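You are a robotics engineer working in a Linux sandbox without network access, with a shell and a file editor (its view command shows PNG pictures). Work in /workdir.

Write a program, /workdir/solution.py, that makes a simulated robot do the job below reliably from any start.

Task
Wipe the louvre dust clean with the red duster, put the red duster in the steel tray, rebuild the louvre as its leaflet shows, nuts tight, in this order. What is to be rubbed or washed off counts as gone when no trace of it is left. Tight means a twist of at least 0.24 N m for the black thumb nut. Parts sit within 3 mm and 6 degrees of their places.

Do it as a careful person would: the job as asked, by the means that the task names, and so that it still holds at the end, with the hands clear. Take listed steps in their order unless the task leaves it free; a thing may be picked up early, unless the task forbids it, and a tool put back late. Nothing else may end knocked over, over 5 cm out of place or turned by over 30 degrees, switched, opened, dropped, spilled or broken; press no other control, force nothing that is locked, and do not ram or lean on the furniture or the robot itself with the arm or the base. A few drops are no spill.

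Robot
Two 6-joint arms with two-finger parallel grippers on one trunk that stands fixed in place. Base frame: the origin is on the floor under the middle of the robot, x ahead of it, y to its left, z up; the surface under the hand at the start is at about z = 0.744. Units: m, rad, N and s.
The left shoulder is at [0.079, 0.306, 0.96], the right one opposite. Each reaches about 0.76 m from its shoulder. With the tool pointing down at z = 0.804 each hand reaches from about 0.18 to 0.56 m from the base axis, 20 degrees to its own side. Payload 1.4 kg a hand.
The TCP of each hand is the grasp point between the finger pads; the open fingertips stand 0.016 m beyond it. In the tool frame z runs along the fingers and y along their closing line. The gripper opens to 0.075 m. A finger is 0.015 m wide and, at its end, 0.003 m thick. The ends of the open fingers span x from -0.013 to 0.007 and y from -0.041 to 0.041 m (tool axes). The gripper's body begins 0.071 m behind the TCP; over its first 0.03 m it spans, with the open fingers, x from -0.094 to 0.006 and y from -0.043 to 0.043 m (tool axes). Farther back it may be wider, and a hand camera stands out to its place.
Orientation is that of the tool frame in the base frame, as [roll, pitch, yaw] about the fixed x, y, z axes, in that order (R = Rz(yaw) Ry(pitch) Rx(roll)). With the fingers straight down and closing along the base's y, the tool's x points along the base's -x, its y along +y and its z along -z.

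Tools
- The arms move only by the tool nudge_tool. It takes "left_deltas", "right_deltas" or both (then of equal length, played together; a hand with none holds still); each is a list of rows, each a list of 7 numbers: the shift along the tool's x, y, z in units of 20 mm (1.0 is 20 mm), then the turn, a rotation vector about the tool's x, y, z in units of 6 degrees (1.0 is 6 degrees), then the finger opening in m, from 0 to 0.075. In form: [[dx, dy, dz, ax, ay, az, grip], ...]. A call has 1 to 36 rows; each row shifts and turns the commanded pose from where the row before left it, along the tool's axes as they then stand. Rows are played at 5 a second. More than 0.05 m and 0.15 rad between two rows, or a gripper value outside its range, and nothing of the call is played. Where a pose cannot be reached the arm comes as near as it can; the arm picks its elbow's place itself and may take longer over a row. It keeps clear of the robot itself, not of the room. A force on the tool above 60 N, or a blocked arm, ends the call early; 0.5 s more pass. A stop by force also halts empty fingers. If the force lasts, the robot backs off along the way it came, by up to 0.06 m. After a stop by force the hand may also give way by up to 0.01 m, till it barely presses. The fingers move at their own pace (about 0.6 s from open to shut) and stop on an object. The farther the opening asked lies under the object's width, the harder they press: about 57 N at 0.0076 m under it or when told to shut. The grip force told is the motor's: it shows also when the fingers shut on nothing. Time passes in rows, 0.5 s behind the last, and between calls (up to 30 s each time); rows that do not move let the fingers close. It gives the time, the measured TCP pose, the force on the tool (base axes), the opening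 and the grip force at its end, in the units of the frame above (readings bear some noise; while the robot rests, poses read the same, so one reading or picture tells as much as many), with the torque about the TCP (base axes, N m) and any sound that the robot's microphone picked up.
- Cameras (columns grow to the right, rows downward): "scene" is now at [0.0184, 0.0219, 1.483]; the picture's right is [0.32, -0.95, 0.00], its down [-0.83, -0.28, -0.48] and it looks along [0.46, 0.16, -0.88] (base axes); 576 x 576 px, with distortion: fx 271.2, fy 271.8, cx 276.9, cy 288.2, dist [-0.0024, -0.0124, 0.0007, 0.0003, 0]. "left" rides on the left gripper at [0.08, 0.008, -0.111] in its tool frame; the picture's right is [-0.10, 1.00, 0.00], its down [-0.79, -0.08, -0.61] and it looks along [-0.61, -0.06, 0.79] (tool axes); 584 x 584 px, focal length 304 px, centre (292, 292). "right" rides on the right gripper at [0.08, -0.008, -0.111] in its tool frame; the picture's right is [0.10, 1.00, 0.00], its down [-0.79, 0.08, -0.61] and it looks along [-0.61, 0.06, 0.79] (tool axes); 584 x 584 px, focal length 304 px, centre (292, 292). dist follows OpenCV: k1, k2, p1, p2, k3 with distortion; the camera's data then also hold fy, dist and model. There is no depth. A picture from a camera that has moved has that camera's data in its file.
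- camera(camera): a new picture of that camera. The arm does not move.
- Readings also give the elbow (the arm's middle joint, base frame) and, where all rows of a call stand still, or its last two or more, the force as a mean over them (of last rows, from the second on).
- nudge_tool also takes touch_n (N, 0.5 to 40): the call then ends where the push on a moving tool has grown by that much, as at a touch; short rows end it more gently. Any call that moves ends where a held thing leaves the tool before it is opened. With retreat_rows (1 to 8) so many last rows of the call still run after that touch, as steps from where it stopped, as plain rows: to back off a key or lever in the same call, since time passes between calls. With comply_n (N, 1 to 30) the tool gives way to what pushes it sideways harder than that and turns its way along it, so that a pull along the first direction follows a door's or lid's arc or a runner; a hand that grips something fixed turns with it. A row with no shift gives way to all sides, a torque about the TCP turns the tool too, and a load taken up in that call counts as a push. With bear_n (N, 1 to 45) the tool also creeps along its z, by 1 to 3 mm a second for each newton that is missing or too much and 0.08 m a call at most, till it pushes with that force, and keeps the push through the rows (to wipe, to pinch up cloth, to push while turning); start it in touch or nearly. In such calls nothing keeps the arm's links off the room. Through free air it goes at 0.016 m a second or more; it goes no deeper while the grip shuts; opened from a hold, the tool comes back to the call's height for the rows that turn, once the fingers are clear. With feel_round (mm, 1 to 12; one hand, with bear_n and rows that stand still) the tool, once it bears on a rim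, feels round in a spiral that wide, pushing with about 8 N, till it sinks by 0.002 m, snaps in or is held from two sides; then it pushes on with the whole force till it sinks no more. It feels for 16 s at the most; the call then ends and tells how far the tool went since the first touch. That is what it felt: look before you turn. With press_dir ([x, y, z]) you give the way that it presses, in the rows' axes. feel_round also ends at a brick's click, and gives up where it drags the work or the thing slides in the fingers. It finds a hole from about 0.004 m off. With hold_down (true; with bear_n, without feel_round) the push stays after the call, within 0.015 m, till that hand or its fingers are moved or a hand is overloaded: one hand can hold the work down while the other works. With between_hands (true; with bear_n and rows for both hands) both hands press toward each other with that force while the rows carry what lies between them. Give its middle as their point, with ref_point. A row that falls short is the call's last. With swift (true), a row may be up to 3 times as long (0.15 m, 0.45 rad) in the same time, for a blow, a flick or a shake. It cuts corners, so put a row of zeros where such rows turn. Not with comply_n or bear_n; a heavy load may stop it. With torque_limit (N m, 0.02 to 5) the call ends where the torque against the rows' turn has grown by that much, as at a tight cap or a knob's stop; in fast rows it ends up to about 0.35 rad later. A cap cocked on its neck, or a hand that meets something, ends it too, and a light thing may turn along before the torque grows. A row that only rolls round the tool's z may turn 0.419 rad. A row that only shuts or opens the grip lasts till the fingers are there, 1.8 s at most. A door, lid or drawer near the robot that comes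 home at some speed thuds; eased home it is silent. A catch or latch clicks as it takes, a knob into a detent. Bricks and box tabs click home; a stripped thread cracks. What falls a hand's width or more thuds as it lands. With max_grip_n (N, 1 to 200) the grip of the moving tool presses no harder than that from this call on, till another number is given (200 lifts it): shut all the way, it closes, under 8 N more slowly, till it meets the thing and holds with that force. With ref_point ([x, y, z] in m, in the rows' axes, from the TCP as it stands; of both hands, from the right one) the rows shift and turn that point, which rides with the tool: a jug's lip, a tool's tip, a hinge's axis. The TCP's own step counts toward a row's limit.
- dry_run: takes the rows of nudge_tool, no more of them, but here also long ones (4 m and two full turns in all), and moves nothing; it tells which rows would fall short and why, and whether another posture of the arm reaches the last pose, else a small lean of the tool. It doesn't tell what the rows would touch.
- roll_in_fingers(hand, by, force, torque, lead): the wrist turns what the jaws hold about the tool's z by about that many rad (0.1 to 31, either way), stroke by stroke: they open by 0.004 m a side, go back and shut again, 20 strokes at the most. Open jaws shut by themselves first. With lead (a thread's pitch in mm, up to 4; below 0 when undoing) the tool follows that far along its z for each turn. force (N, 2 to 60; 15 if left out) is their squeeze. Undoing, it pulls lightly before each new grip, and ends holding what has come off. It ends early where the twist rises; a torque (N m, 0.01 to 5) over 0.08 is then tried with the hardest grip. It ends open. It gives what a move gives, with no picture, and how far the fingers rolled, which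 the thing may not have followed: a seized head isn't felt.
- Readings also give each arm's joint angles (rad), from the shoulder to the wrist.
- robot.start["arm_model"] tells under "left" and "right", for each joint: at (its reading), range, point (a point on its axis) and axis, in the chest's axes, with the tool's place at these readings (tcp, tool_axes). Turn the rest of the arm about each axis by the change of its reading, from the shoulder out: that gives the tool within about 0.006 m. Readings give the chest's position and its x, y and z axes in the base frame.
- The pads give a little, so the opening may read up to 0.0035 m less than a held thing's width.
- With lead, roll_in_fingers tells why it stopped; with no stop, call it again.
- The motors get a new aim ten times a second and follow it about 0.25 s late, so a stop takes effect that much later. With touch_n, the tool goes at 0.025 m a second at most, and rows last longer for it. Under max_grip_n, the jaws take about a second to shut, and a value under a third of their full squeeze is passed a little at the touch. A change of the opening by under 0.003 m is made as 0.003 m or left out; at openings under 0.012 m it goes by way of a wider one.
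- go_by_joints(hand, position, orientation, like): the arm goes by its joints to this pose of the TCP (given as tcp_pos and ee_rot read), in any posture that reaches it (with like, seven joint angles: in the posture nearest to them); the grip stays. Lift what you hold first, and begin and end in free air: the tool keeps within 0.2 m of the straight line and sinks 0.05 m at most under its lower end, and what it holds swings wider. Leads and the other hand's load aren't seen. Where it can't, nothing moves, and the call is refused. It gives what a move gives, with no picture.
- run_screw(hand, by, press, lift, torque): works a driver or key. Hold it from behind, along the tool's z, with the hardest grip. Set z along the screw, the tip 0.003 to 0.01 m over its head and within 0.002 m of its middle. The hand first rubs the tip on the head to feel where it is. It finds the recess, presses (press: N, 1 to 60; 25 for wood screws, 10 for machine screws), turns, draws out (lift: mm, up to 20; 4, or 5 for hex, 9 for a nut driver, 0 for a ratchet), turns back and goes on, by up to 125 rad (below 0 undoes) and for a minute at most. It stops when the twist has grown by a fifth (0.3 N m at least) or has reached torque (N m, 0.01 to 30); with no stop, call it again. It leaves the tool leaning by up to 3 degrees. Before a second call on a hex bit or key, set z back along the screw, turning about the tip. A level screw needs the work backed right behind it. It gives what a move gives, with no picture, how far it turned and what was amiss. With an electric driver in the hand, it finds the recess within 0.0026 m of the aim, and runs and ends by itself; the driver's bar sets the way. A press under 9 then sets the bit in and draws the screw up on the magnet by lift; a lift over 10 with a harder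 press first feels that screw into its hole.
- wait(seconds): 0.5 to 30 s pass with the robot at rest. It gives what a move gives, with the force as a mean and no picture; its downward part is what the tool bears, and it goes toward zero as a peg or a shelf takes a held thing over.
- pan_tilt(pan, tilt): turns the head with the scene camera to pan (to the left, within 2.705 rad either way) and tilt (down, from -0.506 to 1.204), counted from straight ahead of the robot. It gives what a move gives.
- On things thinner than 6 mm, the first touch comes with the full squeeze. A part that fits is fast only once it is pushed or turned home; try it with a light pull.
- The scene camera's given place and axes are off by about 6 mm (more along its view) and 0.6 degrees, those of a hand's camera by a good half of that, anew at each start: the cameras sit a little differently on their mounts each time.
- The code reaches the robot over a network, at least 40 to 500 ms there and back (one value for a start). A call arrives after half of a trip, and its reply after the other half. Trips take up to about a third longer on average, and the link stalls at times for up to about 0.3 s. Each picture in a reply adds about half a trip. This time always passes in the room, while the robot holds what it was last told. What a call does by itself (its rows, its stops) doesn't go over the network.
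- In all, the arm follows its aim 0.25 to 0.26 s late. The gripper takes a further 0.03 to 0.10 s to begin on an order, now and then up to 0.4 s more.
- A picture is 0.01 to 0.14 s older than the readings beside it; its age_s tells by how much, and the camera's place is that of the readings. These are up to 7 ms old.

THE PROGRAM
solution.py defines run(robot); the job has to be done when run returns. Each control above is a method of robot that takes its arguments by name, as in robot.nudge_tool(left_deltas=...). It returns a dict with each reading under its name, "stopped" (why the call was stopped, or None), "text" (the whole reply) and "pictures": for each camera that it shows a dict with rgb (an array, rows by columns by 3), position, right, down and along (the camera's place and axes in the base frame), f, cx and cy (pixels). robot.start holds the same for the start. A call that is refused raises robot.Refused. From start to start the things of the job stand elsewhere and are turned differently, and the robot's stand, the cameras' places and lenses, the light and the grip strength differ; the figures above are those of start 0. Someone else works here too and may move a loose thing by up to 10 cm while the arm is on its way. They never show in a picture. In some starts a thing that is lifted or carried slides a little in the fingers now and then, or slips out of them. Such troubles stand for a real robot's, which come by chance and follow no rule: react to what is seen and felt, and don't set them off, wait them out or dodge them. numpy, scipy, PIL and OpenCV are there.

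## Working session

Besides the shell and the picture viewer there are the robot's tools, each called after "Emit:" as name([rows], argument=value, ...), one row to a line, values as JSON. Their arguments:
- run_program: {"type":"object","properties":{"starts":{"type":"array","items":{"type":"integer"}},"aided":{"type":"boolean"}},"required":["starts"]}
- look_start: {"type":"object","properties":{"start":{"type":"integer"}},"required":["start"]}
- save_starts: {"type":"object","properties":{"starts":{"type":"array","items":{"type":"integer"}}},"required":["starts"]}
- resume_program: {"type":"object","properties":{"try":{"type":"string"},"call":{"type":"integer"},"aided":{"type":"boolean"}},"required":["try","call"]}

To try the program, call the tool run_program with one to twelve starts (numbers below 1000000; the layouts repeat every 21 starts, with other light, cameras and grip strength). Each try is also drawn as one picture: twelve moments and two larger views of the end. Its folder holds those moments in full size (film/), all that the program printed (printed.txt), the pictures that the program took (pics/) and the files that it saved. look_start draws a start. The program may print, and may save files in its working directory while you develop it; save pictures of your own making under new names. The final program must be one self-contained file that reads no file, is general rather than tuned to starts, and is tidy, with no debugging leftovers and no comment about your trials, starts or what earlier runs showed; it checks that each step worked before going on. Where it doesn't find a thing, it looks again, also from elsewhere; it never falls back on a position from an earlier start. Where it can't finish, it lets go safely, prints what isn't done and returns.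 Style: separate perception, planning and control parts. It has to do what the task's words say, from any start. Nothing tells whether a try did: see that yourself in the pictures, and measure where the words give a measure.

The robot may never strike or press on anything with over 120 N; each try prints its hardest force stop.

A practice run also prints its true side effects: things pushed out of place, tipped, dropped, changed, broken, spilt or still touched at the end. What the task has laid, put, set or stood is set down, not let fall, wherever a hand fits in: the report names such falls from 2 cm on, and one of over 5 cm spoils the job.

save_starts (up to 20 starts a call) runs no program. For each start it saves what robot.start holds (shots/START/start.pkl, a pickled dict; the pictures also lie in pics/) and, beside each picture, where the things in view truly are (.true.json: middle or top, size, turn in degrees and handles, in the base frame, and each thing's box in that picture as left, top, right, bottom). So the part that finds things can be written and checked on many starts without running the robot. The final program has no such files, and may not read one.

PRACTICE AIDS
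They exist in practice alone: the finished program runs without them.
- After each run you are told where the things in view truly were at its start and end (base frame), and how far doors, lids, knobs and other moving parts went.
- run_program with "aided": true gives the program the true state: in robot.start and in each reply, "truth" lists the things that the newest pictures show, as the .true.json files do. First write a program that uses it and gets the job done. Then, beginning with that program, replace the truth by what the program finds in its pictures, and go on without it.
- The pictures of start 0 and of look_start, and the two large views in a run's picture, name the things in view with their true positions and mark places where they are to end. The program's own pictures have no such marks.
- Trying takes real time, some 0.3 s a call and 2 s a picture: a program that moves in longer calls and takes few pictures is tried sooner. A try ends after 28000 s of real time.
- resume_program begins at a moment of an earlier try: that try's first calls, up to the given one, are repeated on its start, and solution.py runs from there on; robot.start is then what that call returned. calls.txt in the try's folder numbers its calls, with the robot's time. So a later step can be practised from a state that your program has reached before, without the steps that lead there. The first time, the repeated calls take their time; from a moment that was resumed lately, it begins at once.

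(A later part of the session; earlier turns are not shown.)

```bash
cd /workdir/dev && python - <<'E'
from ed import *
cut('85','''        if seat.part is STRIP:
            return self.swing_onto_far_stud''','''    def is_caught(''','''        if seat.part is STRIP:
            return self.swing_onto_far_stud(key, hold)
        home = raised(entering, seat.rest - 0.003)
        arm.press(home)
        if seat.part is BAR:
            for along in (-0.001, 0.001):
                self.swing(home, key @ pose([-BAR.size[0] / 2, 0, 0]), 0.8, along, pitch=0.7)
        if arm.miss(home)[5] > 0.006:
            arm.play(arm.led(shifted(home, np.c_[np.tile(circle(0.003, count=6), (2, 1)), np.zeros(12)])))
            arm.press(home)
        return self.holding and arm.miss(entering)[5] < seat.clear - 0.001

    def work_in(self, tool, point, seat):
        """Presses the part past the height at which it enters its seat; where it stays on top, it feels round ever wider."""
        arm = self.grasp.arm
        for reach in (0, 0.004) if seat.part is NUT else (0, 0.004, 0.007):
            if reach:
                arm.comb(raised(tool, arm.miss(tool)[5] + 0.001), point, reach)
            arm.press(shifted(tool, np.r_[bool(reach) * arm.miss(tool)[3:5], seat.entry - 0.01]))
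            miss = (apply(arm.tool, [point]) - apply(tool, [point]))[0]
            if miss[2] < seat.entry - 0.0048:
                return norm(miss[:2]) < (0.006 if seat.part in (BAR, NUT) else 0.009) and miss[2] > seat.rest - 0.003
        if seat.part is BAR:
            return miss[2] < seat.entry - 0.0015 and norm(miss[:2]) < 0.0045
        return self.is_caught(tool, point)

''')
cut('85','''    def swing_onto_far_stud(''','''            fit = Fit(self.workplace.picture(arm), STRIP''','''    def swing(self, tool, pivot, angle, along, pitch=0.0):
        """Swings the part to and fro about its near end, so that its far end passes over where it has to drop in."""
        yaws = angle * DEG * np.sin(np.arange(1, 17) * np.pi / 8)
        tools = pivot @ flat_pose(along, 0, 0, yaws) @ pose(rotation=rot_about(1, pitch * DEG)) @ inv(pivot) @ tool
        self.grasp.arm.play(self.grasp.arm.led(tools))

    def swing_onto_far_stud(self, key, hold):
        """With the strip on its near stud, swings it about that stud until it is seen to lie flat and straight."""
        arm, low = self.grasp.arm, raised(key @ hold, 0.001)
        arm.press(low)
        for angle, along in ((1.0, 0), (1.5, 0.002), (2.0, -0.002), (2.6, 0)):
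            self.swing(low, key, angle, along)
''')
sub('85',('play=0.8, bias=0, leads_with=0, pitch=0, shown_at=0):','play=0.8, bias=0, leads_with=0, pitch=0, shown_at=0, slack=(4, 6)):'),
('''        self.key = pose(''','''        self.slack = np.array([9, *slack]) * MM
        self.key = pose('''),
('''        return bool((np.abs(misses[:, :2]) < (0.009, 0.004)).all() and misses[:, 2].max() < max(0.0045, self.clear / 4))''',
'''        level = misses[:, 2].max() < max(0.0045, self.clear / 4) and place[2, 2] > 0.95
        return bool(level and np.abs(misses[:, 1]).max() < 0.004 and (np.abs(misses.mean(0)) < self.slack).all())'''),
('clear=8, entry=8, shown_at=-14)','clear=8, entry=8, shown_at=-14, slack=(1.4, 3.1))'))
E
cd ..; ./stp 031 'nut [0-9]' m | grep "!s not" | sed 's/ seen .*//' | cut -c1-900; cd dev; for P in VANE STRIP; do python - $P < t44.py 2>&1 | tail -30; done
```

```text
100 554 left 0.43 t20 r0 563held + fit 25/26/44 [0 -0.2 0 0 0.2 0.1] T[87.5 149.5 12] 0 mine [-88.3 147.1 37 59.8] |1.3 0.6 8.4 comb 4.0 |1 0.8 8.4 |0.7 0 -0.5 |-4.6 1.7 -1 |0.7 -0.9 -0.9 caught NO in NO nut [-0.3 -1.1 12.6] !s not go into its seat |0 -0.2 -1.4  580held + fit 25/26/44 [0 -0.1 0 -0.3 -0.1 0.2] T[87.5 149.5 12] 0 mine [-89.9 147.9 38.2 59.9] |-0.3 -0.7 1.8 in + nut [-0.8 -0.1 5.8] |-0.2 -0.8 3.3
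100 drag left [-9.6 375.1 -11] yaw 107.7 tilt 0 roll -4 [-66.7 -21.24 -0] |0.6 0.3 1.8 |-0.5 -0.9 -1.3 644 left 0.26 t10 r0 653held + fit 27/27/44 [0 0 0 0 0.1 -0.1] T[87.3 -147 12] 0 mine [-86.5 -145.9 37.4 -44.6] |1 -0.5 8.6 comb 4.0 |0.1 0.2 8.5 |0.8 0.4 -0.6 |4.3 4.5 -0.9 |-0.9 1.4 -0.7 caught NO in NO nut [-1.7 0.4 12.9] !s not go into its seat |-0.7 1 -1.5  669held + fit 27/27/44 [0 0 0 0 0 0] T[87.3 -147 12] 0 mine [-87.7 -149.9 37.9 -45.1] |0.2 -0.6 8.7 comb 4.0 |-1.9 0.3 1.8 in + nut [-0.7 0.8 5.8] |-0.6 0.1 3.2
34 drag left [321 262.1 -16.1] yaw 82.2 tilt 0 roll -44 [-34.68 4.75 -0] |1.3 -0.4 3 |2.4 -1.4 2.7 688 left 0.96 t40 r0 698held + fit 28/33/44 [0 -0.3 0 3.4 -0.3 1.5] T[-85.9 150.3 12] 0 mine [-85 -150.5 39.9 -74.6] |1.8 -2.7 6 comb 4.0 |-1.2 0.1 -1.7 in NO nut [-7.1 -0.8 2.3] !s not go into its seat |-1.6 2.6 -2.8  712held + fit 21/33/44 [0 -0.2 0 -1 -0.1 0.4] T[-85.9 150.3 12] 0 mine [-89.1 -148 39 -75.1] |0.8 -2 6.6 comb 4.0 |-2.3 1.3 -2.1 in NO nut [-9.8 -1.2 1.9] !s not go into its seat |-1.7 1.8 -1.4  732held + fit 33/33/44 [0 -0.6 0 -2 -0.1 0.8] T[89.2 149.1 12] 0 mine [116.9 220 -3.8 -15.3] |-0.5 -1 -0.1 739 left 0.44 t25 r0 748held + fit 28/28/44 [0 0.5 0 1 -0.1 -0.6] T[-85.9 150.3 12] 0 mine [-87.1 -148.1 35.9 -74.8] |-0.1 0.7 1.7 in + nut [-0.8 0.1 5.7] |-0.2 0.5 3.7
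47 632 left 0.36 t15 r0 642held + fit 33/33/44 [0 0.2 0 1.9 -0.1 -0.4] T[-86.9 -148.3 38] 1 mine [-86.9 -149.6 38.2 -75.1] |-0.9 0.8 7.5 comb 4.0 |-0.5 -0.3 7.7 |-1.3 1.3 0.2 |0.3 0.7 0.3 |-0.2 -0.4 0.3 caught NO in NO nut [0.4 -0.2 13] !s not go into its seat |0.3 -0.1 0.5  656held + fit 33/33/44 [0 0.1 0 0.3 0 -0.2] T[-90.7 -147.4 35] 1 mine [-89.5 -148 35.8 -75.2] |-0.3 -0.2 7.6 comb 4.0 |-0.2 -0.1 7.4 |-1.7 1.4 0.7 |0.2 -0.1 0.6 |0.9 -1 0.9 caught NO in NO nut [1.4 0.6 13.4] !s not go into its seat |-0.2 -0.2 0.1  672held + fit 33/33/44 [0 0.1 0 0.3 -0.1 -0.2] T[117.5 -260.6 -4] 0 mine [119.1 -260.8 -3.6 -30.2] |-1 -0.1 0.9 679 left 0.25 t10 r0 688held + fit 31/31/44 [0 0.1 0 -0.3 -0.1 -0.5] T[-89.3 -145.7 38] 1 mine [-89.4 -146.8 37 -45] |0.7 0.3 0.2 in + nut [0.3 0.7 4.2] |0.9 0.3 2
76 922 left 0.7 t35 r0 932held + fit 34/34/44 [0 -0.3 0 2.7 0 1] T[-85.8 150.5 12] 0 mine [-85.7 -149.4 40.2 -74.7] |1.9 -1.9 6.5 comb 4.0 |0.3 -2 6.6 |-3 -2 0.4 |0.2 -0.7 0.5 |-1.3 -1 2.3 caught NO in NO nut [0.7 -1.6 14] !s not go into its seat |-0.6 0 -0.9  951held + fit 34/34/44 [0 -0.2 0 -0.6 0 0.4] T[-85.8 150.5 12] 0 mine [-89.2 -148.4 38.1 -75.3] |2.5 -1.6 2.3 in + nut [2.5 2.1 6.3] |2.6 -1.2 3.3
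ok 20_12:489 [-7 1 7.] 13.0 False x-0.7 y[-0.4 1.4] z[26.8 -8.6] roll 0
ok 22_16:188 [-2 2 12.] 9.0 False x0.4 y[ 0.5 -0.2] z[28 0.6] roll -0
ok 22_16:280 [-1 1 12.] 9.0 False x2.2 y[ 0.7 -0.4] z[27.8 0.8] roll -0
ok 22_28:129 [-9 2 8.] 13.0 False x2.6 y[-3.2 0.5] z[23.4 -1.3] roll 0
ok 22_28:157 [-3 1 12.] 9.0 False x1.9 y[-0.9 -0.5] z[26 -0.9] roll 1
ok 31_34:269 [-14 4 9.] 14.0 False x8.8 y[0.9 3.5] z[ 22.4 -10.9] roll -0
ok 31_34:276 [-14 4 9.] 14.0 False x4.9 y[1 2.9] z[ 24 -11.7] roll 0
ok 31_49:155 [ 8 -1 8.] 13.0 False x3.0 y[ 1 -0.9] z[-11.2 26.2] roll -0
ok 31_49:162 [ 8 -1 8.] 13.0 False x3.0 y[ 1 -0.9] z[-11.2 26.2] roll -0
ok 31_49:329 [-14 -1 9.] 14.0 False x1.2 y[-4.4 -2.3] z[ 26.1 -13.4] roll -0
ok 31_49:336 [-14 -1 9.] 14.0 False x4.8 y[-4.4 -2.2] z[ 25.2 -14.2] roll -0
ok 31_76:299 [-8 3 8.] 13.0 False x6.2 y[-0.9 0.6] z[ 23.8 -11 ] roll -0
ok 31_76:306 [-8 3 8.] 13.0 False x9.7 y[0.9 0.4] z[ 26.1 -11.7] roll -0
ok 31_76:440 [-8 2 8.] 13.0 False x1.7 y[-0.3 0.8] z[24.9 -9.8] roll 0
ok 31_76:447 [-8 2 8.] 13.0 False x5.7 y[-0.4 0.9] z[ 24.1 -10.6] roll -0
499 good and accepted
XXX 27_48:428 [-0 1 -1.] 0.0 False x-0.1 y[-0.3 -1.6] z[4.9 9.1] roll 0
XXX 27_84:544 [ 1 -1 0.] 0.0 False None
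XXX 27_84:550 [ 1 -1 0.] 0.0 False None
XXX 31_76:702 [1 2 0.] 0.0 False None
35 good and accepted
```

```bash
cd /workdir/dev && python - <<'E'
from ed import *
cut('85','''    def sits_right(''','''class NutDriver''','''    def sits_right(self, arm, tool, part, goal, rest=0.0):
        """Tells whether a part is down in its seat. Looks from both sides of a tool pose, and in doubt from farther off."""
        seat, seated, pictures = SEATS[part], raised(goal, rest), []
        self.workplace.use(arm)
        for side in (1, -1):
            view = lookout(self.room, arm.calibration, tool, self.AFTER_RELEASE * [1, side, 1], steeply=True)
            self.workplace.travel(arm, view, grip=Hand.OPEN)
            pictures.append(self.workplace.picture(arm))
        self.room.things = [thing for thing in self.room.things if not (thing.part is part and SEARCHES[part].overlap(goal, thing.place))]
        screens = [thing.box() for thing in self.room.things if thing.fitted]
        seen = seated_place(pictures, part, seated, seat.misfits, seat.tones, screens)
        if seen is None or (part is not VANE and not seat.holds(seated, seen)):
            farther = self.workplace.look_about(arm, part, goal)
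            opinions = self.workplace.hunt(pictures + farther, part, goal), seen, seated_place(farther, part, seated, seat.misfits, seat.tones, screens)
            seen = next((place for place in opinions if place is not None), None)
        if seen is None:
            return False
        fitted = seat.holds(seated, seen)
        self.room.things.append(Thing(part, goal if fitted else seen, fitted, not fitted))
        return fitted


''')
cut('80','''    def hunt(self''','''    def one_more(''','''    def look_about(self, arm, part, near):
        """Pictures from three sides of a place where a part may lie."""
        ground, pictures = flat_pose(*place_of(near)[:2], -0.002, yaw_of(near)), []
        for side in (0, 1, -1):
            if part is NUT:
                points, yaw = NUT.box(near, 0.02).corners(), heading_to(arm.calibration, place_of(near)) + side
            else:
                points, yaw = apply(ground, np.stack(grid(span(0.56, 0.28) * part.size[0], side * 0.06 + span(0.05, 0.05), [0]), -1)), None
            pictures.append(self.look(arm, points, nearest=0.2, yaw=yaw))
        return pictures

    def hunt(self, pictures, part, near):
        """The place of one more part that these pictures show, however it lies; or None."""
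        known = [thing.place for thing in self.room.things if thing.part is part]
        for place in Hunt(pictures, part, place_of(near), self.room.low_blocks()).places():
            if self.times_refuted(place) < 2 and not any(coincide(part, place, other) for other in known):
                return place
        return None

    def hunt_for(self, part, near):
        if part is VANE:
            return
        arm = min(self.arms, key=lambda arm: norm(place_of(arm.calibration.root) - place_of(near)) + 0.1 * arm.parked)
        self.use(arm)
        place = self.hunt(self.look_about(arm, part, near), part, near)
        if place is not None:
            self.room.things.append(Thing(part, place, astray=not (part is NUT and place[2, 3] < TABLE + 0.018)))

''')
sub('dev/job.py',("lambda s,r,a,P,T,*x:LOG('HUNT'","lambda s,r,ps,P,T:LOG('HUNT'"),
("        while 'GOON' in globals() and len(job.steps)>1 and job.workplace: LOG('SKIPPED',job.steps.pop(0)[0]);job.run()","        while 'GOON' in globals() and job.steps and job.workplace: LOG('SKIPPED');job.run()"),
("before(Job,'do',","wrap_method(Job,'do',lambda j,r,*a:r and LOG('SKIPPED',r))\nbefore(Job,'do',"))
sub('65',('''    fine &= room.clearance(tools, Hand.OPEN) > 0.012
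    return tools[fine.argmax()] if fine.any()''','''    fine &= room.clearance(tools, Hand.OPEN) > 0.012
    in_sight = ~room.platform.grown(0.015).hides(place_of(tool), place_of(tools @ calibration.mount))
    return tools[np.argmax(fine * (1 + in_sight))] if fine.any()'''),
('''    hidden = np.any([block.hides(points, place_of(tools @ calibration.mount)[:, None]) for block in FRAME_CORE], 0)''',
'''    eyes = place_of(tools @ calibration.mount)[:, None]
    hidden = np.any([block.hides(points, eyes) for block in [*FRAME_CORE, room.platform.grown(0.015)]], 0)'''))
sub('20',('''    def local(self, points):''','''    def grown(self, margin):
        return Box(self.middle @ pose((self.half[2] + margin) * UP), 2 * (self.half + margin))

    def local(self, points):'''))
sub('90',('"screw_on", goal)','"screw_on", NUT, goal)'),('def screw_on(self, goal):\n        self.fit(NUT, goal)','def screw_on(self, part, goal):\n        self.fit(part, goal)'),
('self.room.all_of(NUT, fitted=True)','self.room.all_of(part, fitted=True)'),('*self.at_seat, NUT, goal) and tight','*self.at_seat, part, goal) and tight'))
cut('90','    def run(self):','def run(robot)','''    def run(self):
        """After a step that cannot be done, only the steps of its own kind are still tried."""
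        failed = []
        while self.steps and all(step[1:3] == self.steps[0][1:3] for step in failed):
            problem = self.do(*self.steps[0][1:])
            step = self.steps.pop(0)
            if problem:
                failed.append(step)
                print(f"Not done: {step[0]}, as {problem}.")
            if self.workplace and (failed or not self.steps):
                self.do("finish")
        if self.steps:
            print("Not begun: " + ", ".join(step[0] for step in self.steps) + ".")


''')
E
grep -n "corners(0\|corners(m" ../src/*.py; grep -h "LOST" ../keep/*/log.txt | cut -c1-100; grep -h -B3 "LOST" ../keep/02[237]*/log.txt | cut -c1-150
```

```text
../src/80_cell.py:79:        picture.cover(self.other(arm).silhouette() + [self.room.platform.corners(0.01)], 10)
[327]   LOST trim strip 0.0 [ 42. 447.  34.]
[332]   LOST tie bar 0.0 [181.  -4.  71.]
[397]   LOST trim strip 0.0 [84.  1. 61.]
[56]   LOST thumb nut 0.0007 [ 47. -40.  33.]
[359]   LOST trim strip 0.0118 [ 74. 432. -17.]
[395]   LOST trim strip 0.0118 [ 72. 457. -24.]
[433]   LOST trim strip 0.0118 [ 90. 543. -29.]
[383]   LOST trim strip 0.0 [ 43. 446.  28.]
[54]  press [-2.1  0.5 -0.4] 1.0
[55] fingers 0.0218 31.3
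[56] STOPPED nudge_tool stopped in row 8 (left hand): the held thing left the tool; the commanded pose is now the measured one {}
[56]   LOST thumb nut 0.0007 [ 47. -40.  33.]
--
[358] fingers 0.0 30.3
[358] TROUBLE the fingers did not get the trim strip
[359]   MOVED strip [ 95. 448.] by [0. 3. 0.] 0
[359]   LOST trim strip 0.0118 [ 74. 432. -17.]
--
[394]   MOVED strip [102. 491.] by [ 3. -8.  0.] 0
[394] fingers 0.0 40.9
[394] TROUBLE the fingers did not get the trim strip
[395]   LOST trim strip 0.0118 [ 72. 457. -24.]
--
[432]   MOVED strip [114. 539.] by [1. 8. 0.] 0
[432] fingers 0.0 45.8
[432] TROUBLE the fingers did not get the trim strip
[433]   LOST trim strip 0.0118 [ 90. 543. -29.]
--
[382] fingers 0.0281 51.1
[383]   MOVED strip [ 41. 442.] by [-3. -2.  0.] 0
[383] STOPPED nudge_tool stopped in row 6 (left hand): the held thing left the tool; the commanded pose is now the measured one {}
[383]   LOST trim strip 0.0 [ 43. 446.  28.]Traceback (most recent call last):
  File "<stdin>", line 57, in <module>
  File "/workdir/dev/ed.py", line 6, in sub
    assert a in s,(f,a);s=s.replace(a,b)
           ^^^^^^
AssertionError: ('/workdir/src/65_grasps.py', '    hidden = np.any([block.hides(points, place_of(tools @ calibration.mount)[:, None]) for block in FRAME_CORE], 0)')
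```

```bash
cd /workdir/dev && python - <<'E'
from ed import *
sub('65',('''    fine &= room.clearance(tools, Hand.OPEN) > 0.012
    return tools[fine.argmax()] if fine.any()''','''    fine &= room.clearance(tools, Hand.OPEN) > 0.012
    in_sight = ~room.platform.grown(0.015).hides(place_of(tool), place_of(tools @ calibration.mount))
    return tools[np.argmax(fine * (1 + in_sight))] if fine.any()'''))
sub('60',('''    hidden = np.any([block.hides(points, place_of(tools @ calibration.mount)[:, None]) for block in FRAME_CORE], 0)''',
'''    eyes = place_of(tools @ calibration.mount)[:, None]
    hidden = np.any([block.hides(points, eyes) for block in [*FRAME_CORE, room.platform.grown(0.015)]], 0)'''))
sub('20',('''    def local(self, points):''','''    def grown(self, margin):
        return Box(self.middle @ pose((self.half[2] + margin) * UP), 2 * (self.half + margin))

    def local(self, points):'''),('def corners(self, margin=0.0):','def corners(self):'),('* (self.half + margin))\n\n\nclass Shape','* self.half)\n\n\nclass Shape'))
sub('80',('platform.corners(0.01)','platform.grown(0.01).corners()'))
sub('90',('"screw_on", goal)','"screw_on", NUT, goal)'),('def screw_on(self, goal):\n        self.fit(NUT, goal)','def screw_on(self, part, goal):\n        self.fit(part, goal)'),
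('self.room.all_of(NUT, fitted=True)','self.room.all_of(part, fitted=True)'),('*self.at_seat, NUT, goal) and tight','*self.at_seat, part, goal) and tight'))
cut('90','    def run(self):','def run(robot)','''    def run(self):
        """After a step that cannot be done, only the steps of its own kind are still tried."""
        failed = []
        while self.steps and all(step[1:3] == self.steps[0][1:3] for step in failed):
            problem = self.do(*self.steps[0][1:])
            step = self.steps.pop(0)
            if problem:
                failed.append(step)
                print(f"Not done: {step[0]}, as {problem}.")
            if self.workplace and (failed or not self.steps):
                self.do("finish")
        if self.steps:
            print("Not begun: " + ", ".join(step[0] for step in self.steps) + ".")


''')
open('x3.py','w').write('''import random
_R=random.Random(_os.urandom(4))
_TODO={P:_R.choice(ks) for P,ks in DROPS.items()}
_play=Arm.play
def _dropping(a,joints,grip=None,may_stop=False,**k):
    if _H.get('armed') and len(joints)>3:
        _H['armed']=False;m=_R.randrange(_H['from'](len(joints)),len(joints));P=_H['job'].fitter.grasp.thing.part
        _play(a,list(joints[:m+1])+[joints[m]],[0]*m+[P.size[1]+0.008]*2,may_stop=True);_play(a,[joints[m]]*3,0,may_stop=True)
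        LOG('INJECTED DROP',P.name);raise Trouble('the left arm stopped: held thing left')
    return _play(a,joints,grip,may_stop,**k)
Arm.play=_dropping
def _arm_carry(s,h):
    P=s.grasp.thing.part
    if P in _TODO:
        _TODO[P]-=1
        if _TODO[P]==0: _H.update({'armed':True,'from':lambda n:0})
before(Fitter,'carry',_arm_carry)
''')
E
cd .. && python dev/build.py log.py job.py "DROPS={BAR:[1],STRIP:[1,2],NUT:[2,3,4]}" x3.py GOON=1 && tail -25 solution.py | head -5; cat dev/build.py
```

```text
DROPS={BAR:[1],STRIP:[1,2],NUT:[2,3,4]}


"""build.py [devfile ...]: concatenates src/*.py (and dev files) into solution.py; lib.py always gets src alone."""
import glob,sys
src=''.join(open(f).read() for f in sorted(glob.glob('/workdir/src/*.py')))
open('/workdir/dev/lib.py','w').write(src)
if sys.argv[1:]!=['lib']:
    open('/workdir/solution.py','w').write(src+''.join('\n\n'+(open('/workdir/dev/'+f).read() if f.endswith('.py') else f+'\n') for f in sys.argv[1:]))
```

Emit:
run_program(starts=[105,106,107,108,109,110,111,112,113,114], aided=true)

```text
start 105: the program ran to its end; ended at 2224 s after 962 calls; force stops 0; side effects: none; picture: runs/032_start105/film.png
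truly, at the start (base frame, m): red duster middle [0.542, -0.106, 0.755], its own corners [[0.494, 0.003, 0.748], [0.482, -0.106, 0.744], [0.627, -0.159, 0.745], [0.552, -0.115, 0.749]], 45% lying open; louvre dust middle [0.522, 0.227, 0.78], turned -97.0 degrees; steel tray top [0.347, -0.193, 0.748], turned -98.0 degrees; washed vane middle [0.418, 0.567, 0.765], turned -102.0 degrees; washed vane middle [0.413, 0.541, 0.765], turned -102.0 degrees; washed vane middle [0.408, 0.516, 0.765], turned -102.0 degrees; washed vane middle [0.402, 0.49, 0.765], turned -102.0 degrees; washed vane middle [0.397, 0.465, 0.765], turned -102.0 degrees; washed vane middle [0.319, 0.019, 0.765], turned -104.0 degrees; washed vane middle [0.313, -0.006, 0.765], turned -104.0 degrees; washed vane middle [0.307, -0.032, 0.765], turned -104.0 degrees; washed vane middle [0.3, -0.057, 0.765], turned -104.0 degrees; tie bar middle [0.592, 0.211, 0.752], turned -95.0 degrees; trim strip middle [0.558, 0.709, 0.759], turned 4.0 degrees; trim strip middle [0.562, 0.649, 0.759], turned 4.0 degrees; black thumb nut middle [0.422, 0.317, 0.75], turned 9.0 degrees
truly, at the end (base frame, m): red duster middle [0.357, -0.182, 0.764], its own corners [[0.304, -0.15, 0.752], [0.339, -0.112, 0.761], [0.37, -0.236, 0.749], [0.409, -0.214, 0.749]], 20% lying open; steel tray top [0.347, -0.193, 0.748], turned -98.0 degrees; washed vane middle [0.404, 0.354, 0.767], turned -97.0 degrees; washed vane middle [0.4, 0.326, 0.767], turned -97.0 degrees; washed vane middle [0.397, 0.298, 0.767], turned -97.0 degrees; washed vane middle [0.394, 0.271, 0.767], turned -97.0 degrees; washed vane middle [0.391, 0.243, 0.767], turned -97.0 degrees; washed vane middle [0.387, 0.215, 0.767], turned -97.0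 degrees; washed vane middle [0.384, 0.188, 0.767], turned -97.0 degrees; washed vane middle [0.381, 0.159, 0.767], turned -97.0 degrees; washed vane middle [0.378, 0.132, 0.767], turned -97.0 degrees; tie bar middle [0.391, 0.244, 0.781], turned -97.0 degrees; trim strip middle [0.304, 0.253, 0.783], turned -97.0 degrees; trim strip middle [0.478, 0.233, 0.783], turned -97.0 degrees; black thumb nut middle [0.495, 0.38, 0.792], turned 8.0 degrees; black thumb nut middle [0.46, 0.086, 0.792], turned 20.0 degrees

start 106: the program ran to its end; ended at 3022 s after 1324 calls; force stops 0; side effects: none; picture: runs/032_start106/film.png
truly, at the start (base frame, m): red duster middle [0.685, 0.097, 0.742], its own corners [[0.643, 0.042, 0.739], [0.676, 0.103, 0.766], [0.673, 0.021, 0.742], [0.683, 0.042, 0.735]], 32% lying open; louvre dust middle [0.542, 0.354, 0.768], turned -79.0 degrees; steel tray top [0.553, -0.125, 0.735], turned -79.0 degrees; washed vane middle [0.331, 0.639, 0.752], turned -81.0 degrees; washed vane middle [0.335, 0.613, 0.752], turned -81.0 degrees; washed vane middle [0.339, 0.588, 0.752], turned -81.0 degrees; washed vane middle [0.343, 0.562, 0.752], turned -81.0 degrees; washed vane middle [0.348, 0.536, 0.752], turned -81.0 degrees; washed vane middle [0.422, 0.084, 0.752], turned -78.0 degrees; washed vane middle [0.427, 0.059, 0.752], turned -78.0 degrees; washed vane middle [0.433, 0.034, 0.752], turned -78.0 degrees; washed vane middle [0.438, 0.008, 0.752], turned -78.0 degrees; tie bar middle [0.609, 0.365, 0.739], turned -82.0 degrees; trim strip middle [0.436, 0.828, 0.746], turned 28.0 degrees; trim strip middle [0.464, 0.775, 0.746], turned 28.0 degrees; black thumb nut middle [0.4, 0.3, 0.738], turned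 -63.0 degrees
truly, at the end (base frame, m): red duster middle [0.587, -0.114, 0.753], its own corners [[0.532, -0.129, 0.741], [0.647, -0.112, 0.784], [0.562, -0.17, 0.766], [0.55, -0.159, 0.736]], 25% lying open; steel tray top [0.553, -0.125, 0.735], turned -79.0 degrees; washed vane middle [0.391, 0.439, 0.754], turned -79.0 degrees; washed vane middle [0.397, 0.411, 0.754], turned -79.0 degrees; washed vane middle [0.402, 0.383, 0.754], turned -79.0 degrees; washed vane middle [0.406, 0.356, 0.754], turned -79.0 degrees; washed vane middle [0.412, 0.328, 0.754], turned -79.0 degrees; washed vane middle [0.418, 0.301, 0.754], turned -79.0 degrees; washed vane middle [0.424, 0.274, 0.754], turned -79.0 degrees; washed vane middle [0.429, 0.246, 0.754], turned -79.0 degrees; washed vane middle [0.435, 0.218, 0.754], turned -79.0 degrees; tie bar middle [0.452, 0.338, 0.775], turned 102.0 degrees; trim strip middle [0.326, 0.31, 0.771], turned -79.0 degrees; trim strip middle [0.497, 0.346, 0.77], turned -79.0 degrees; black thumb nut middle [0.469, 0.49, 0.78], turned -37.0 degrees; black thumb nut middle [0.543, 0.372, 0.774], turned 171.0 degrees

start 107: the program ran to its end; ended at 1776 s after 854 calls; force stops 0; side effects: none; picture: runs/032_start107/film.png
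truly, at the start (base frame, m): red duster middle [0.462, -0.153, 0.757], its own corners [[0.42, -0.145, 0.744], [0.385, -0.18, 0.746], [0.424, -0.19, 0.744], [0.46, -0.218, 0.746]], 24% lying open; louvre dust middle [0.52, 0.177, 0.78], turned -101.0 degrees; steel tray top [0.315, -0.273, 0.747], turned -117.0 degrees; washed vane middle [0.473, 0.514, 0.764], turned -103.0 degrees; washed vane middle [0.467, 0.489, 0.764], turned -103.0 degrees; washed vane middle [0.461, 0.463, 0.764], turned -103.0 degrees; washed vane middle [0.455, 0.438, 0.764], turned -103.0 degrees; washed vane middle [0.449, 0.413, 0.764], turned -103.0 degrees; washed vane middle [0.309, -0.025, 0.764], turned -97.0 degrees; washed vane middle [0.305, -0.051, 0.764], turned -97.0 degrees; washed vane middle [0.302, -0.077, 0.764], turned -97.0 degrees; washed vane middle [0.299, -0.102, 0.764], turned -97.0 degrees; tie bar middle [0.605, 0.143, 0.751], turned -75.0 degrees; trim strip middle [0.52, 0.625, 0.758], turned -11.0 degrees; trim strip middle [0.509, 0.566, 0.758], turned -11.0 degrees; black thumb nut middle [0.594, 0.676, 0.75], turned 3.0 degrees
truly, at the end (base frame, m): red duster middle [0.321, -0.275, 0.761], its own corners [[0.323, -0.257, 0.748], [0.292, -0.25, 0.748], [0.295, -0.287, 0.748], [0.323, -0.343, 0.75]], 19% lying open; steel tray top [0.315, -0.273, 0.747], turned -117.0 degrees; washed vane middle [0.409, 0.311, 0.766], turned -101.0 degrees; washed vane middle [0.405, 0.284, 0.766], turned -101.0 degrees; washed vane middle [0.4, 0.256, 0.766], turned -101.0 degrees; washed vane middle [0.395, 0.229, 0.766], turned -101.0 degrees; washed vane middle [0.39, 0.201, 0.766], turned -101.0 degrees; washed vane middle [0.384, 0.173, 0.766], turned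 -101.0 degrees; washed vane middle [0.379, 0.146, 0.766], turned -101.0 degrees; washed vane middle [0.374, 0.119, 0.766], turned -101.0 degrees; washed vane middle [0.369, 0.091, 0.766], turned -101.0 degrees; tie bar middle [0.614, 0.18, 0.748], turned -98.0 degrees; trim strip middle [0.476, 0.184, 0.782], turned -101.0 degrees; trim strip middle [0.303, 0.217, 0.782], turned -101.0 degrees; black thumb nut middle [0.275, 0.072, 0.792], turned 137.0 degrees; black thumb nut middle [0.447, 0.04, 0.792], turned 63.0 degrees

start 108: the program ran to its end; ended at 1795 s after 817 calls; force stops 0; side effects: none; picture: runs/032_start108/film.png
truly, at the start (base frame, m): red duster middle [0.584, -0.137, 0.752], its own corners [[0.556, -0.087, 0.735], [0.531, -0.121, 0.736], [0.544, -0.148, 0.74], [0.638, -0.158, 0.738]], 32% lying open; louvre dust middle [0.538, 0.184, 0.771], turned -100.0 degrees; steel tray top [0.366, -0.254, 0.738], turned -96.0 degrees; washed vane middle [0.454, 0.519, 0.755], turned -99.0 degrees; washed vane middle [0.45, 0.493, 0.755], turned -99.0 degrees; washed vane middle [0.446, 0.468, 0.755], turned -99.0 degrees; washed vane middle [0.442, 0.442, 0.755], turned -99.0 degrees; washed vane middle [0.437, 0.416, 0.755], turned -99.0 degrees; washed vane middle [0.334, -0.007, 0.755], turned -96.0 degrees; washed vane middle [0.331, -0.033, 0.755], turned -96.0 degrees; washed vane middle [0.329, -0.058, 0.755], turned -96.0 degrees; washed vane middle [0.326, -0.084, 0.755], turned -96.0 degrees; tie bar middle [0.591, 0.113, 0.742], turned -108.0 degrees; trim strip middle [0.529, 0.632, 0.749], turned -18.0 degrees; trim strip middle [0.51, 0.575, 0.749], turned -18.0 degrees; black thumb nut middle [0.639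, 0.458, 0.741], turned -106.0 degrees
truly, at the end (base frame, m): red duster middle [0.376, -0.261, 0.753], its own corners [[0.364, -0.192, 0.74], [0.353, -0.23, 0.741], [0.335, -0.257, 0.74], [0.44, -0.301, 0.744]], 33% lying open; steel tray top [0.366, -0.254, 0.738], turned -96.0 degrees; washed vane middle [0.429, 0.319, 0.757], turned -100.0 degrees; washed vane middle [0.423, 0.291, 0.757], turned -100.0 degrees; washed vane middle [0.419, 0.263, 0.757], turned -100.0 degrees; washed vane middle [0.414, 0.236, 0.757], turned -100.0 degrees; washed vane middle [0.408, 0.208, 0.757], turned -100.0 degrees; washed vane middle [0.403, 0.18, 0.757], turned -100.0 degrees; washed vane middle [0.398, 0.153, 0.757], turned -100.0 degrees; washed vane middle [0.393, 0.125, 0.757], turned -100.0 degrees; washed vane middle [0.388, 0.098, 0.757], turned -100.0 degrees; tie bar middle [0.408, 0.209, 0.771], turned -100.0 degrees; trim strip middle [0.321, 0.223, 0.773], turned -100.0 degrees; trim strip middle [0.494, 0.193, 0.773], turned -100.0 degrees; black thumb nut middle [0.348, 0.369, 0.783], turned -103.0 degrees; black thumb nut middle [0.295, 0.078, 0.783], turned -41.0 degrees

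start 109: the program ran to its end; ended at 2112 s after 953 calls; force stops 0; side effects: none; picture: runs/032_start109/film.png
truly, at the start (base frame, m): red duster middle [0.557, -0.414, 0.752], its own corners [[0.574, -0.343, 0.751], [0.588, -0.407, 0.742], [0.666, -0.46, 0.744], [0.535, -0.357, 0.752]], 34% lying open; louvre dust middle [0.581, -0.15, 0.778], turned -101.0 degrees; steel tray top [0.362, -0.579, 0.745], turned -88.0 degrees; washed vane middle [0.489, 0.201, 0.762], turned -101.0 degrees; washed vane middle [0.484, 0.176, 0.762], turned -101.0 degrees; washed vane middle [0.479, 0.15, 0.762], turned -101.0 degrees; washed vane middle [0.474, 0.125, 0.762], turned -101.0 degrees; washed vane middle [0.469, 0.099, 0.762], turned -101.0 degrees; washed vane middle [0.361, -0.34, 0.762], turned -107.0 degrees; washed vane middle [0.354, -0.365, 0.762], turned -107.0 degrees; washed vane middle [0.346, -0.39, 0.762], turned -107.0 degrees; washed vane middle [0.339, -0.415, 0.762], turned -107.0 degrees; tie bar middle [0.644, -0.225, 0.749], turned -87.0 degrees; trim strip middle [0.61, 0.288, 0.756], turned -11.0 degrees; trim strip middle [0.598, 0.229, 0.756], turned -11.0 degrees; black thumb nut middle [0.379, 0.069, 0.748], turned 94.0 degrees
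truly, at the end (base frame, m): red duster middle [0.367, -0.573, 0.758], its own corners [[0.415, -0.538, 0.746], [0.395, -0.583, 0.747], [0.433, -0.572, 0.747], [0.366, -0.519, 0.757]], 25% lying open; steel tray top [0.362, -0.579, 0.745], turned -88.0 degrees; washed vane middle [0.472, -0.014, 0.764], turned -101.0 degrees; washed vane middle [0.467, -0.042, 0.764], turned -101.0 degrees; washed vane middle [0.461, -0.069, 0.764], turned -101.0 degrees; washed vane middle [0.456, -0.097, 0.764], turned -101.0 degrees; washed vane middle [0.451, -0.124, 0.764], turned -101.0 degrees; washed vane middle [0.446, -0.152, 0.764], turned -101.0 degrees; washed vane middle [0.441, -0.179, 0.764], turned -101.0 degrees; washed vane middle [0.435, -0.207, 0.764], turned -101.0 degrees; washed vane middle [0.43, -0.234, 0.764], turned -101.0 degrees; tie bar middle [0.451, -0.123, 0.778], turned -101.0 degrees; trim strip middle [0.537, -0.142, 0.78], turned -101.0 degrees; trim strip middle [0.365, -0.108, 0.78], turned -101.0 degrees; black thumb nut middle [0.565, 0.004, 0.79], turned -75.0 degrees; black thumb nut middle [0.336, -0.253, 0.79], turned -30.0 degrees

start 110: the program ran to its end; ended at 2414 s after 1007 calls; force stops 0; side effects: none; picture: runs/032_start110/film.png
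truly, at the start (base frame, m): red duster middle [0.548, 0.13, 0.76], its own corners [[0.467, 0.152, 0.758], [0.519, 0.087, 0.748], [0.565, 0.037, 0.758], [0.633, 0.162, 0.751]], 43% lying open; louvre dust middle [0.443, 0.412, 0.784], turned -76.0 degrees; steel tray top [0.415, -0.033, 0.751], turned -86.0 degrees; washed vane middle [0.236, 0.689, 0.768], turned -77.0 degrees; washed vane middle [0.242, 0.663, 0.768], turned -77.0 degrees; washed vane middle [0.248, 0.638, 0.768], turned -77.0 degrees; washed vane middle [0.253, 0.613, 0.768], turned -77.0 degrees; washed vane middle [0.259, 0.587, 0.768], turned -77.0 degrees; washed vane middle [0.363, 0.174, 0.768], turned -68.0 degrees; washed vane middle [0.372, 0.15, 0.768], turned -68.0 degrees; washed vane middle [0.382, 0.126, 0.768], turned -68.0 degrees; washed vane middle [0.392, 0.102, 0.768], turned -68.0 degrees; tie bar middle [0.581, 0.385, 0.755], turned -78.0 degrees; trim strip middle [0.246, 0.857, 0.762], turned 0.0 degrees; trim strip middle [0.246, 0.797, 0.762], turned 0.0 degrees; black thumb nut middle [0.406, 0.701, 0.753], turned -48.0 degrees
truly, at the end (base frame, m): red duster middle [0.417, -0.031, 0.767], its own corners [[0.45, 0.024, 0.769], [0.368, -0.018, 0.756], [0.434, -0.075, 0.757], [0.476, 0.032, 0.753]], 34% lying open; washed vane middle [0.288, 0.489, 0.77], turned -76.0 degrees; washed vane middle [0.295, 0.461, 0.77], turned -76.0 degrees; washed vane middle [0.301, 0.434, 0.77], turned -76.0 degrees; washed vane middle [0.307, 0.407, 0.77], turned -76.0 degrees; washed vane middle [0.315, 0.38, 0.77], turned -76.0 degrees; washed vane middle [0.322, 0.353, 0.77], turned -76.0 degrees; washed vane middle [0.328, 0.326, 0.77], turned -76.0 degrees; washed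 vane middle [0.335, 0.299, 0.77], turned -76.0 degrees; washed vane middle [0.34, 0.271, 0.77], turned -76.0 degrees; tie bar middle [0.403, 0.357, 0.788], turned 56.0 degrees; trim strip middle [0.246, 0.857, 0.762], turned 0.0 degrees; trim strip middle [0.228, 0.358, 0.786], turned -76.0 degrees; black thumb nut middle [0.264, 0.215, 0.795], turned -166.0 degrees; black thumb nut middle [0.434, 0.257, 0.795], turned 17.0 degrees; black thumb nut middle [0.363, 0.545, 0.795], turned 69.0 degrees

start 111: the program ran to its end; ended at 2109 s after 925 calls; force stops 0; side effects: none; picture: runs/032_start111/film.png
truly, at the start (base frame, m): red duster middle [0.533, -0.454, 0.756], its own corners [[0.594, -0.426, 0.737], [0.458, -0.475, 0.737], [0.512, -0.526, 0.738], [0.527, -0.385, 0.74]], 28% lying open; louvre dust middle [0.54, -0.12, 0.773], turned -97.0 degrees; steel tray top [0.346, -0.575, 0.74], turned -109.0 degrees; washed vane middle [0.419, 0.227, 0.757], turned -93.0 degrees; washed vane middle [0.418, 0.201, 0.757], turned -93.0 degrees; washed vane middle [0.417, 0.175, 0.757], turned -93.0 degrees; washed vane middle [0.415, 0.149, 0.757], turned -93.0 degrees; washed vane middle [0.414, 0.123, 0.757], turned -93.0 degrees; washed vane middle [0.337, -0.334, 0.757], turned -94.0 degrees; washed vane middle [0.336, -0.36, 0.757], turned -94.0 degrees; washed vane middle [0.334, -0.386, 0.757], turned -94.0 degrees; washed vane middle [0.332, -0.412, 0.757], turned -94.0 degrees; tie bar middle [0.598, -0.135, 0.744], turned -103.0 degrees; trim strip middle [0.6, 0.343, 0.751], turned -6.0 degrees; trim strip middle [0.593, 0.283, 0.751], turned -6.0 degrees; black thumb nut middle [0.388, -0.04, 0.743], turned 30.0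 degrees
truly, at the end (base frame, m): red duster middle [0.364, -0.578, 0.755], its own corners [[0.423, -0.581, 0.743], [0.313, -0.524, 0.741], [0.358, -0.644, 0.743], [0.37, -0.53, 0.744]], 25% lying open; steel tray top [0.346, -0.575, 0.74], turned -109.0 degrees; washed vane middle [0.422, 0.008, 0.759], turned -97.0 degrees; washed vane middle [0.419, -0.021, 0.759], turned -97.0 degrees; washed vane middle [0.415, -0.048, 0.759], turned -97.0 degrees; washed vane middle [0.412, -0.076, 0.759], turned -97.0 degrees; washed vane middle [0.409, -0.104, 0.759], turned -97.0 degrees; washed vane middle [0.404, -0.132, 0.759], turned -97.0 degrees; washed vane middle [0.402, -0.159, 0.759], turned -97.0 degrees; washed vane middle [0.398, -0.187, 0.759], turned -97.0 degrees; washed vane middle [0.394, -0.214, 0.759], turned -97.0 degrees; trim strip middle [0.321, -0.092, 0.775], turned -97.0 degrees; trim strip middle [0.494, -0.115, 0.775], turned -98.0 degrees; black thumb nut middle [0.476, -0.261, 0.785], turned -12.0 degrees; black thumb nut middle [0.34, 0.054, 0.785], turned 106.0 degrees; black thumb nut middle [0.513, 0.032, 0.785], turned 53.0 degrees

start 112: the program ran to its end; ended at 2631 s after 1282 calls; force stops 0; side effects: none; picture: runs/032_start112/film.png
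truly, at the start (base frame, m): red duster middle [0.56, -0.194, 0.756], its own corners [[0.51, -0.157, 0.739], [0.542, -0.217, 0.738], [0.604, -0.255, 0.738], [0.603, -0.162, 0.745]], 30% lying open; louvre dust middle [0.465, 0.074, 0.774], turned -77.0 degrees; steel tray top [0.492, -0.428, 0.741], turned -88.0 degrees; washed vane middle [0.221, 0.337, 0.758], turned -74.0 degrees; washed vane middle [0.228, 0.312, 0.758], turned -74.0 degrees; washed vane middle [0.235, 0.287, 0.758], turned -74.0 degrees; washed vane middle [0.242, 0.262, 0.758], turned -74.0 degrees; washed vane middle [0.25, 0.237, 0.758], turned -74.0 degrees; washed vane middle [0.377, -0.178, 0.758], turned -64.0 degrees; washed vane middle [0.388, -0.202, 0.758], turned -64.0 degrees; washed vane middle [0.399, -0.225, 0.758], turned -64.0 degrees; washed vane middle [0.411, -0.248, 0.758], turned -64.0 degrees; tie bar middle [0.577, 0.134, 0.745], turned 96.0 degrees; trim strip middle [0.286, 0.515, 0.752], turned 11.0 degrees; trim strip middle [0.298, 0.456, 0.752], turned 11.0 degrees; black thumb nut middle [0.405, 0.39, 0.744], turned 20.0 degrees
truly, at the end (base frame, m): red duster middle [0.497, -0.422, 0.757], its own corners [[0.443, -0.364, 0.746], [0.447, -0.397, 0.754], [0.522, -0.489, 0.742], [0.527, -0.371, 0.749]], 27% lying open; steel tray top [0.492, -0.428, 0.741], turned -88.0 degrees; washed vane middle [0.309, 0.152, 0.76], turned -77.0 degrees; washed vane middle [0.317, 0.125, 0.76], turned -77.0 degrees; washed vane middle [0.323, 0.098, 0.76], turned -77.0 degrees; washed vane middle [0.336, 0.043, 0.76], turned -77.0 degrees; washed vane middle [0.33, 0.07, 0.76], turned -76.0 degrees; washed vane middle [0.343, 0.016, 0.76], turned -77.0 degrees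; washed vane middle [0.349, -0.011, 0.76], turned -76.0 degrees; washed vane middle [0.356, -0.038, 0.76], turned -76.0 degrees; washed vane middle [0.363, -0.066, 0.76], turned -77.0 degrees; tie bar middle [0.336, 0.044, 0.778], turned 104.0 degrees; trim strip middle [0.422, 0.063, 0.776], turned -77.0 degrees; trim strip middle [0.251, 0.023, 0.776], turned -77.0 degrees; black thumb nut middle [0.387, 0.207, 0.786], turned -8.0 degrees; black thumb nut middle [0.516, 0.128, 0.748], turned -16.0 degrees

start 113: the program ran to its end; ended at 2668 s after 1129 calls; force stops 0; side effects: none; picture: runs/032_start113/film.png
truly, at the start (base frame, m): red duster middle [0.556, -0.166, 0.751], its own corners [[0.514, -0.14, 0.735], [0.482, -0.171, 0.734], [0.519, -0.19, 0.736], [0.608, -0.193, 0.738]], 33% lying open; louvre dust middle [0.54, 0.153, 0.77], turned -103.0 degrees; steel tray top [0.268, -0.258, 0.738], turned -85.0 degrees; washed vane middle [0.473, 0.499, 0.755], turned -105.0 degrees; washed vane middle [0.466, 0.474, 0.755], turned -105.0 degrees; washed vane middle [0.459, 0.449, 0.755], turned -105.0 degrees; washed vane middle [0.452, 0.424, 0.755], turned -105.0 degrees; washed vane middle [0.445, 0.399, 0.755], turned -105.0 degrees; washed vane middle [0.327, -0.034, 0.755], turned -99.0 degrees; washed vane middle [0.323, -0.06, 0.755], turned -99.0 degrees; washed vane middle [0.319, -0.085, 0.755], turned -99.0 degrees; washed vane middle [0.315, -0.111, 0.755], turned -99.0 degrees; tie bar middle [0.634, 0.099, 0.742], turned 62.0 degrees; trim strip middle [0.586, 0.602, 0.749], turned -9.0 degrees; trim strip middle [0.577, 0.543, 0.749], turned -9.0 degrees; black thumb nut middle [0.375, 0.163, 0.74],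 turned -3.0 degrees
truly, at the end (base frame, m): red duster middle [0.282, -0.268, 0.752], its own corners [[0.226, -0.255, 0.739], [0.221, -0.283, 0.738], [0.282, -0.253, 0.739], [0.307, -0.232, 0.739]], 29% lying open; steel tray top [0.268, -0.258, 0.738], turned -85.0 degrees; washed vane middle [0.437, 0.293, 0.757], turned -103.0 degrees; washed vane middle [0.43, 0.266, 0.757], turned -103.0 degrees; washed vane middle [0.417, 0.211, 0.757], turned -103.0 degrees; washed vane middle [0.424, 0.238, 0.757], turned -103.0 degrees; washed vane middle [0.41, 0.184, 0.757], turned -103.0 degrees; washed vane middle [0.404, 0.156, 0.757], turned -103.0 degrees; washed vane middle [0.398, 0.129, 0.757], turned -103.0 degrees; washed vane middle [0.391, 0.102, 0.757], turned -103.0 degrees; washed vane middle [0.385, 0.075, 0.757], turned -103.0 degrees; tie bar middle [0.411, 0.185, 0.771], turned 77.0 degrees; trim strip middle [0.325, 0.203, 0.773], turned -103.0 degrees; trim strip middle [0.495, 0.163, 0.773], turned -103.0 degrees; black thumb nut middle [0.66, 0.586, 0.74], turned -42.0 degrees; black thumb nut middle [0.359, 0.348, 0.782], turned -7.0 degrees

start 114: the program ran to its end; ended at 1645 s after 777 calls; force stops 0; side effects: none; picture: runs/032_start114/film.png
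truly, at the start (base frame, m): red duster middle [0.606, 0.012, 0.757], its own corners [[0.584, 0.103, 0.739], [0.574, -0.017, 0.739], [0.664, -0.044, 0.74], [0.635, 0.027, 0.739]], 31% lying open; louvre dust middle [0.462, 0.335, 0.775], turned -84.0 degrees; steel tray top [0.361, -0.128, 0.742], turned -76.0 degrees; washed vane middle [0.257, 0.634, 0.759], turned -94.0 degrees; washed vane middle [0.255, 0.608, 0.759], turned -94.0 degrees; washed vane middle [0.253, 0.582, 0.759], turned -94.0 degrees; washed vane middle [0.251, 0.556, 0.759], turned -94.0 degrees; washed vane middle [0.249, 0.53, 0.759], turned -94.0 degrees; washed vane middle [0.317, 0.079, 0.759], turned -86.0 degrees; washed vane middle [0.319, 0.053, 0.759], turned -86.0 degrees; washed vane middle [0.321, 0.027, 0.759], turned -86.0 degrees; washed vane middle [0.323, 0.001, 0.759], turned -86.0 degrees; tie bar middle [0.563, 0.328, 0.746], turned -102.0 degrees; trim strip middle [0.361, 0.817, 0.753], turned -3.0 degrees; trim strip middle [0.358, 0.757, 0.753], turned -3.0 degrees; black thumb nut middle [0.359, 0.221, 0.745], turned 28.0 degrees
truly, at the end (base frame, m): red duster middle [0.362, -0.118, 0.762], its own corners [[0.379, -0.056, 0.743], [0.323, -0.086, 0.743], [0.319, -0.117, 0.746], [0.389, -0.125, 0.743]], 24% lying open; steel tray top [0.361, -0.128, 0.742], turned -76.0 degrees; washed vane middle [0.321, 0.405, 0.761], turned -84.0 degrees; washed vane middle [0.318, 0.433, 0.761], turned -84.0 degrees; washed vane middle [0.325, 0.376, 0.761], turned -84.0 degrees; washed vane middle [0.328, 0.348, 0.761], turned -84.0 degrees; washed vane middle [0.33, 0.32, 0.761], turned -84.0 degrees; washed vane middle [0.333, 0.293, 0.761], turned -84.0 degrees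; washed vane middle [0.335, 0.265, 0.761], turned -84.0 degrees; washed vane middle [0.339, 0.237, 0.761], turned -84.0 degrees; washed vane middle [0.342, 0.209, 0.761], turned -84.0 degrees; tie bar middle [0.33, 0.321, 0.775], turned 96.0 degrees; trim strip middle [0.242, 0.311, 0.777], turned 96.0 degrees; trim strip middle [0.417, 0.331, 0.777], turned 96.0 degrees; black thumb nut middle [0.401, 0.477, 0.787], turned -2.0 degrees; black thumb nut middle [0.432, 0.183, 0.787], turned 176.0 degrees
```

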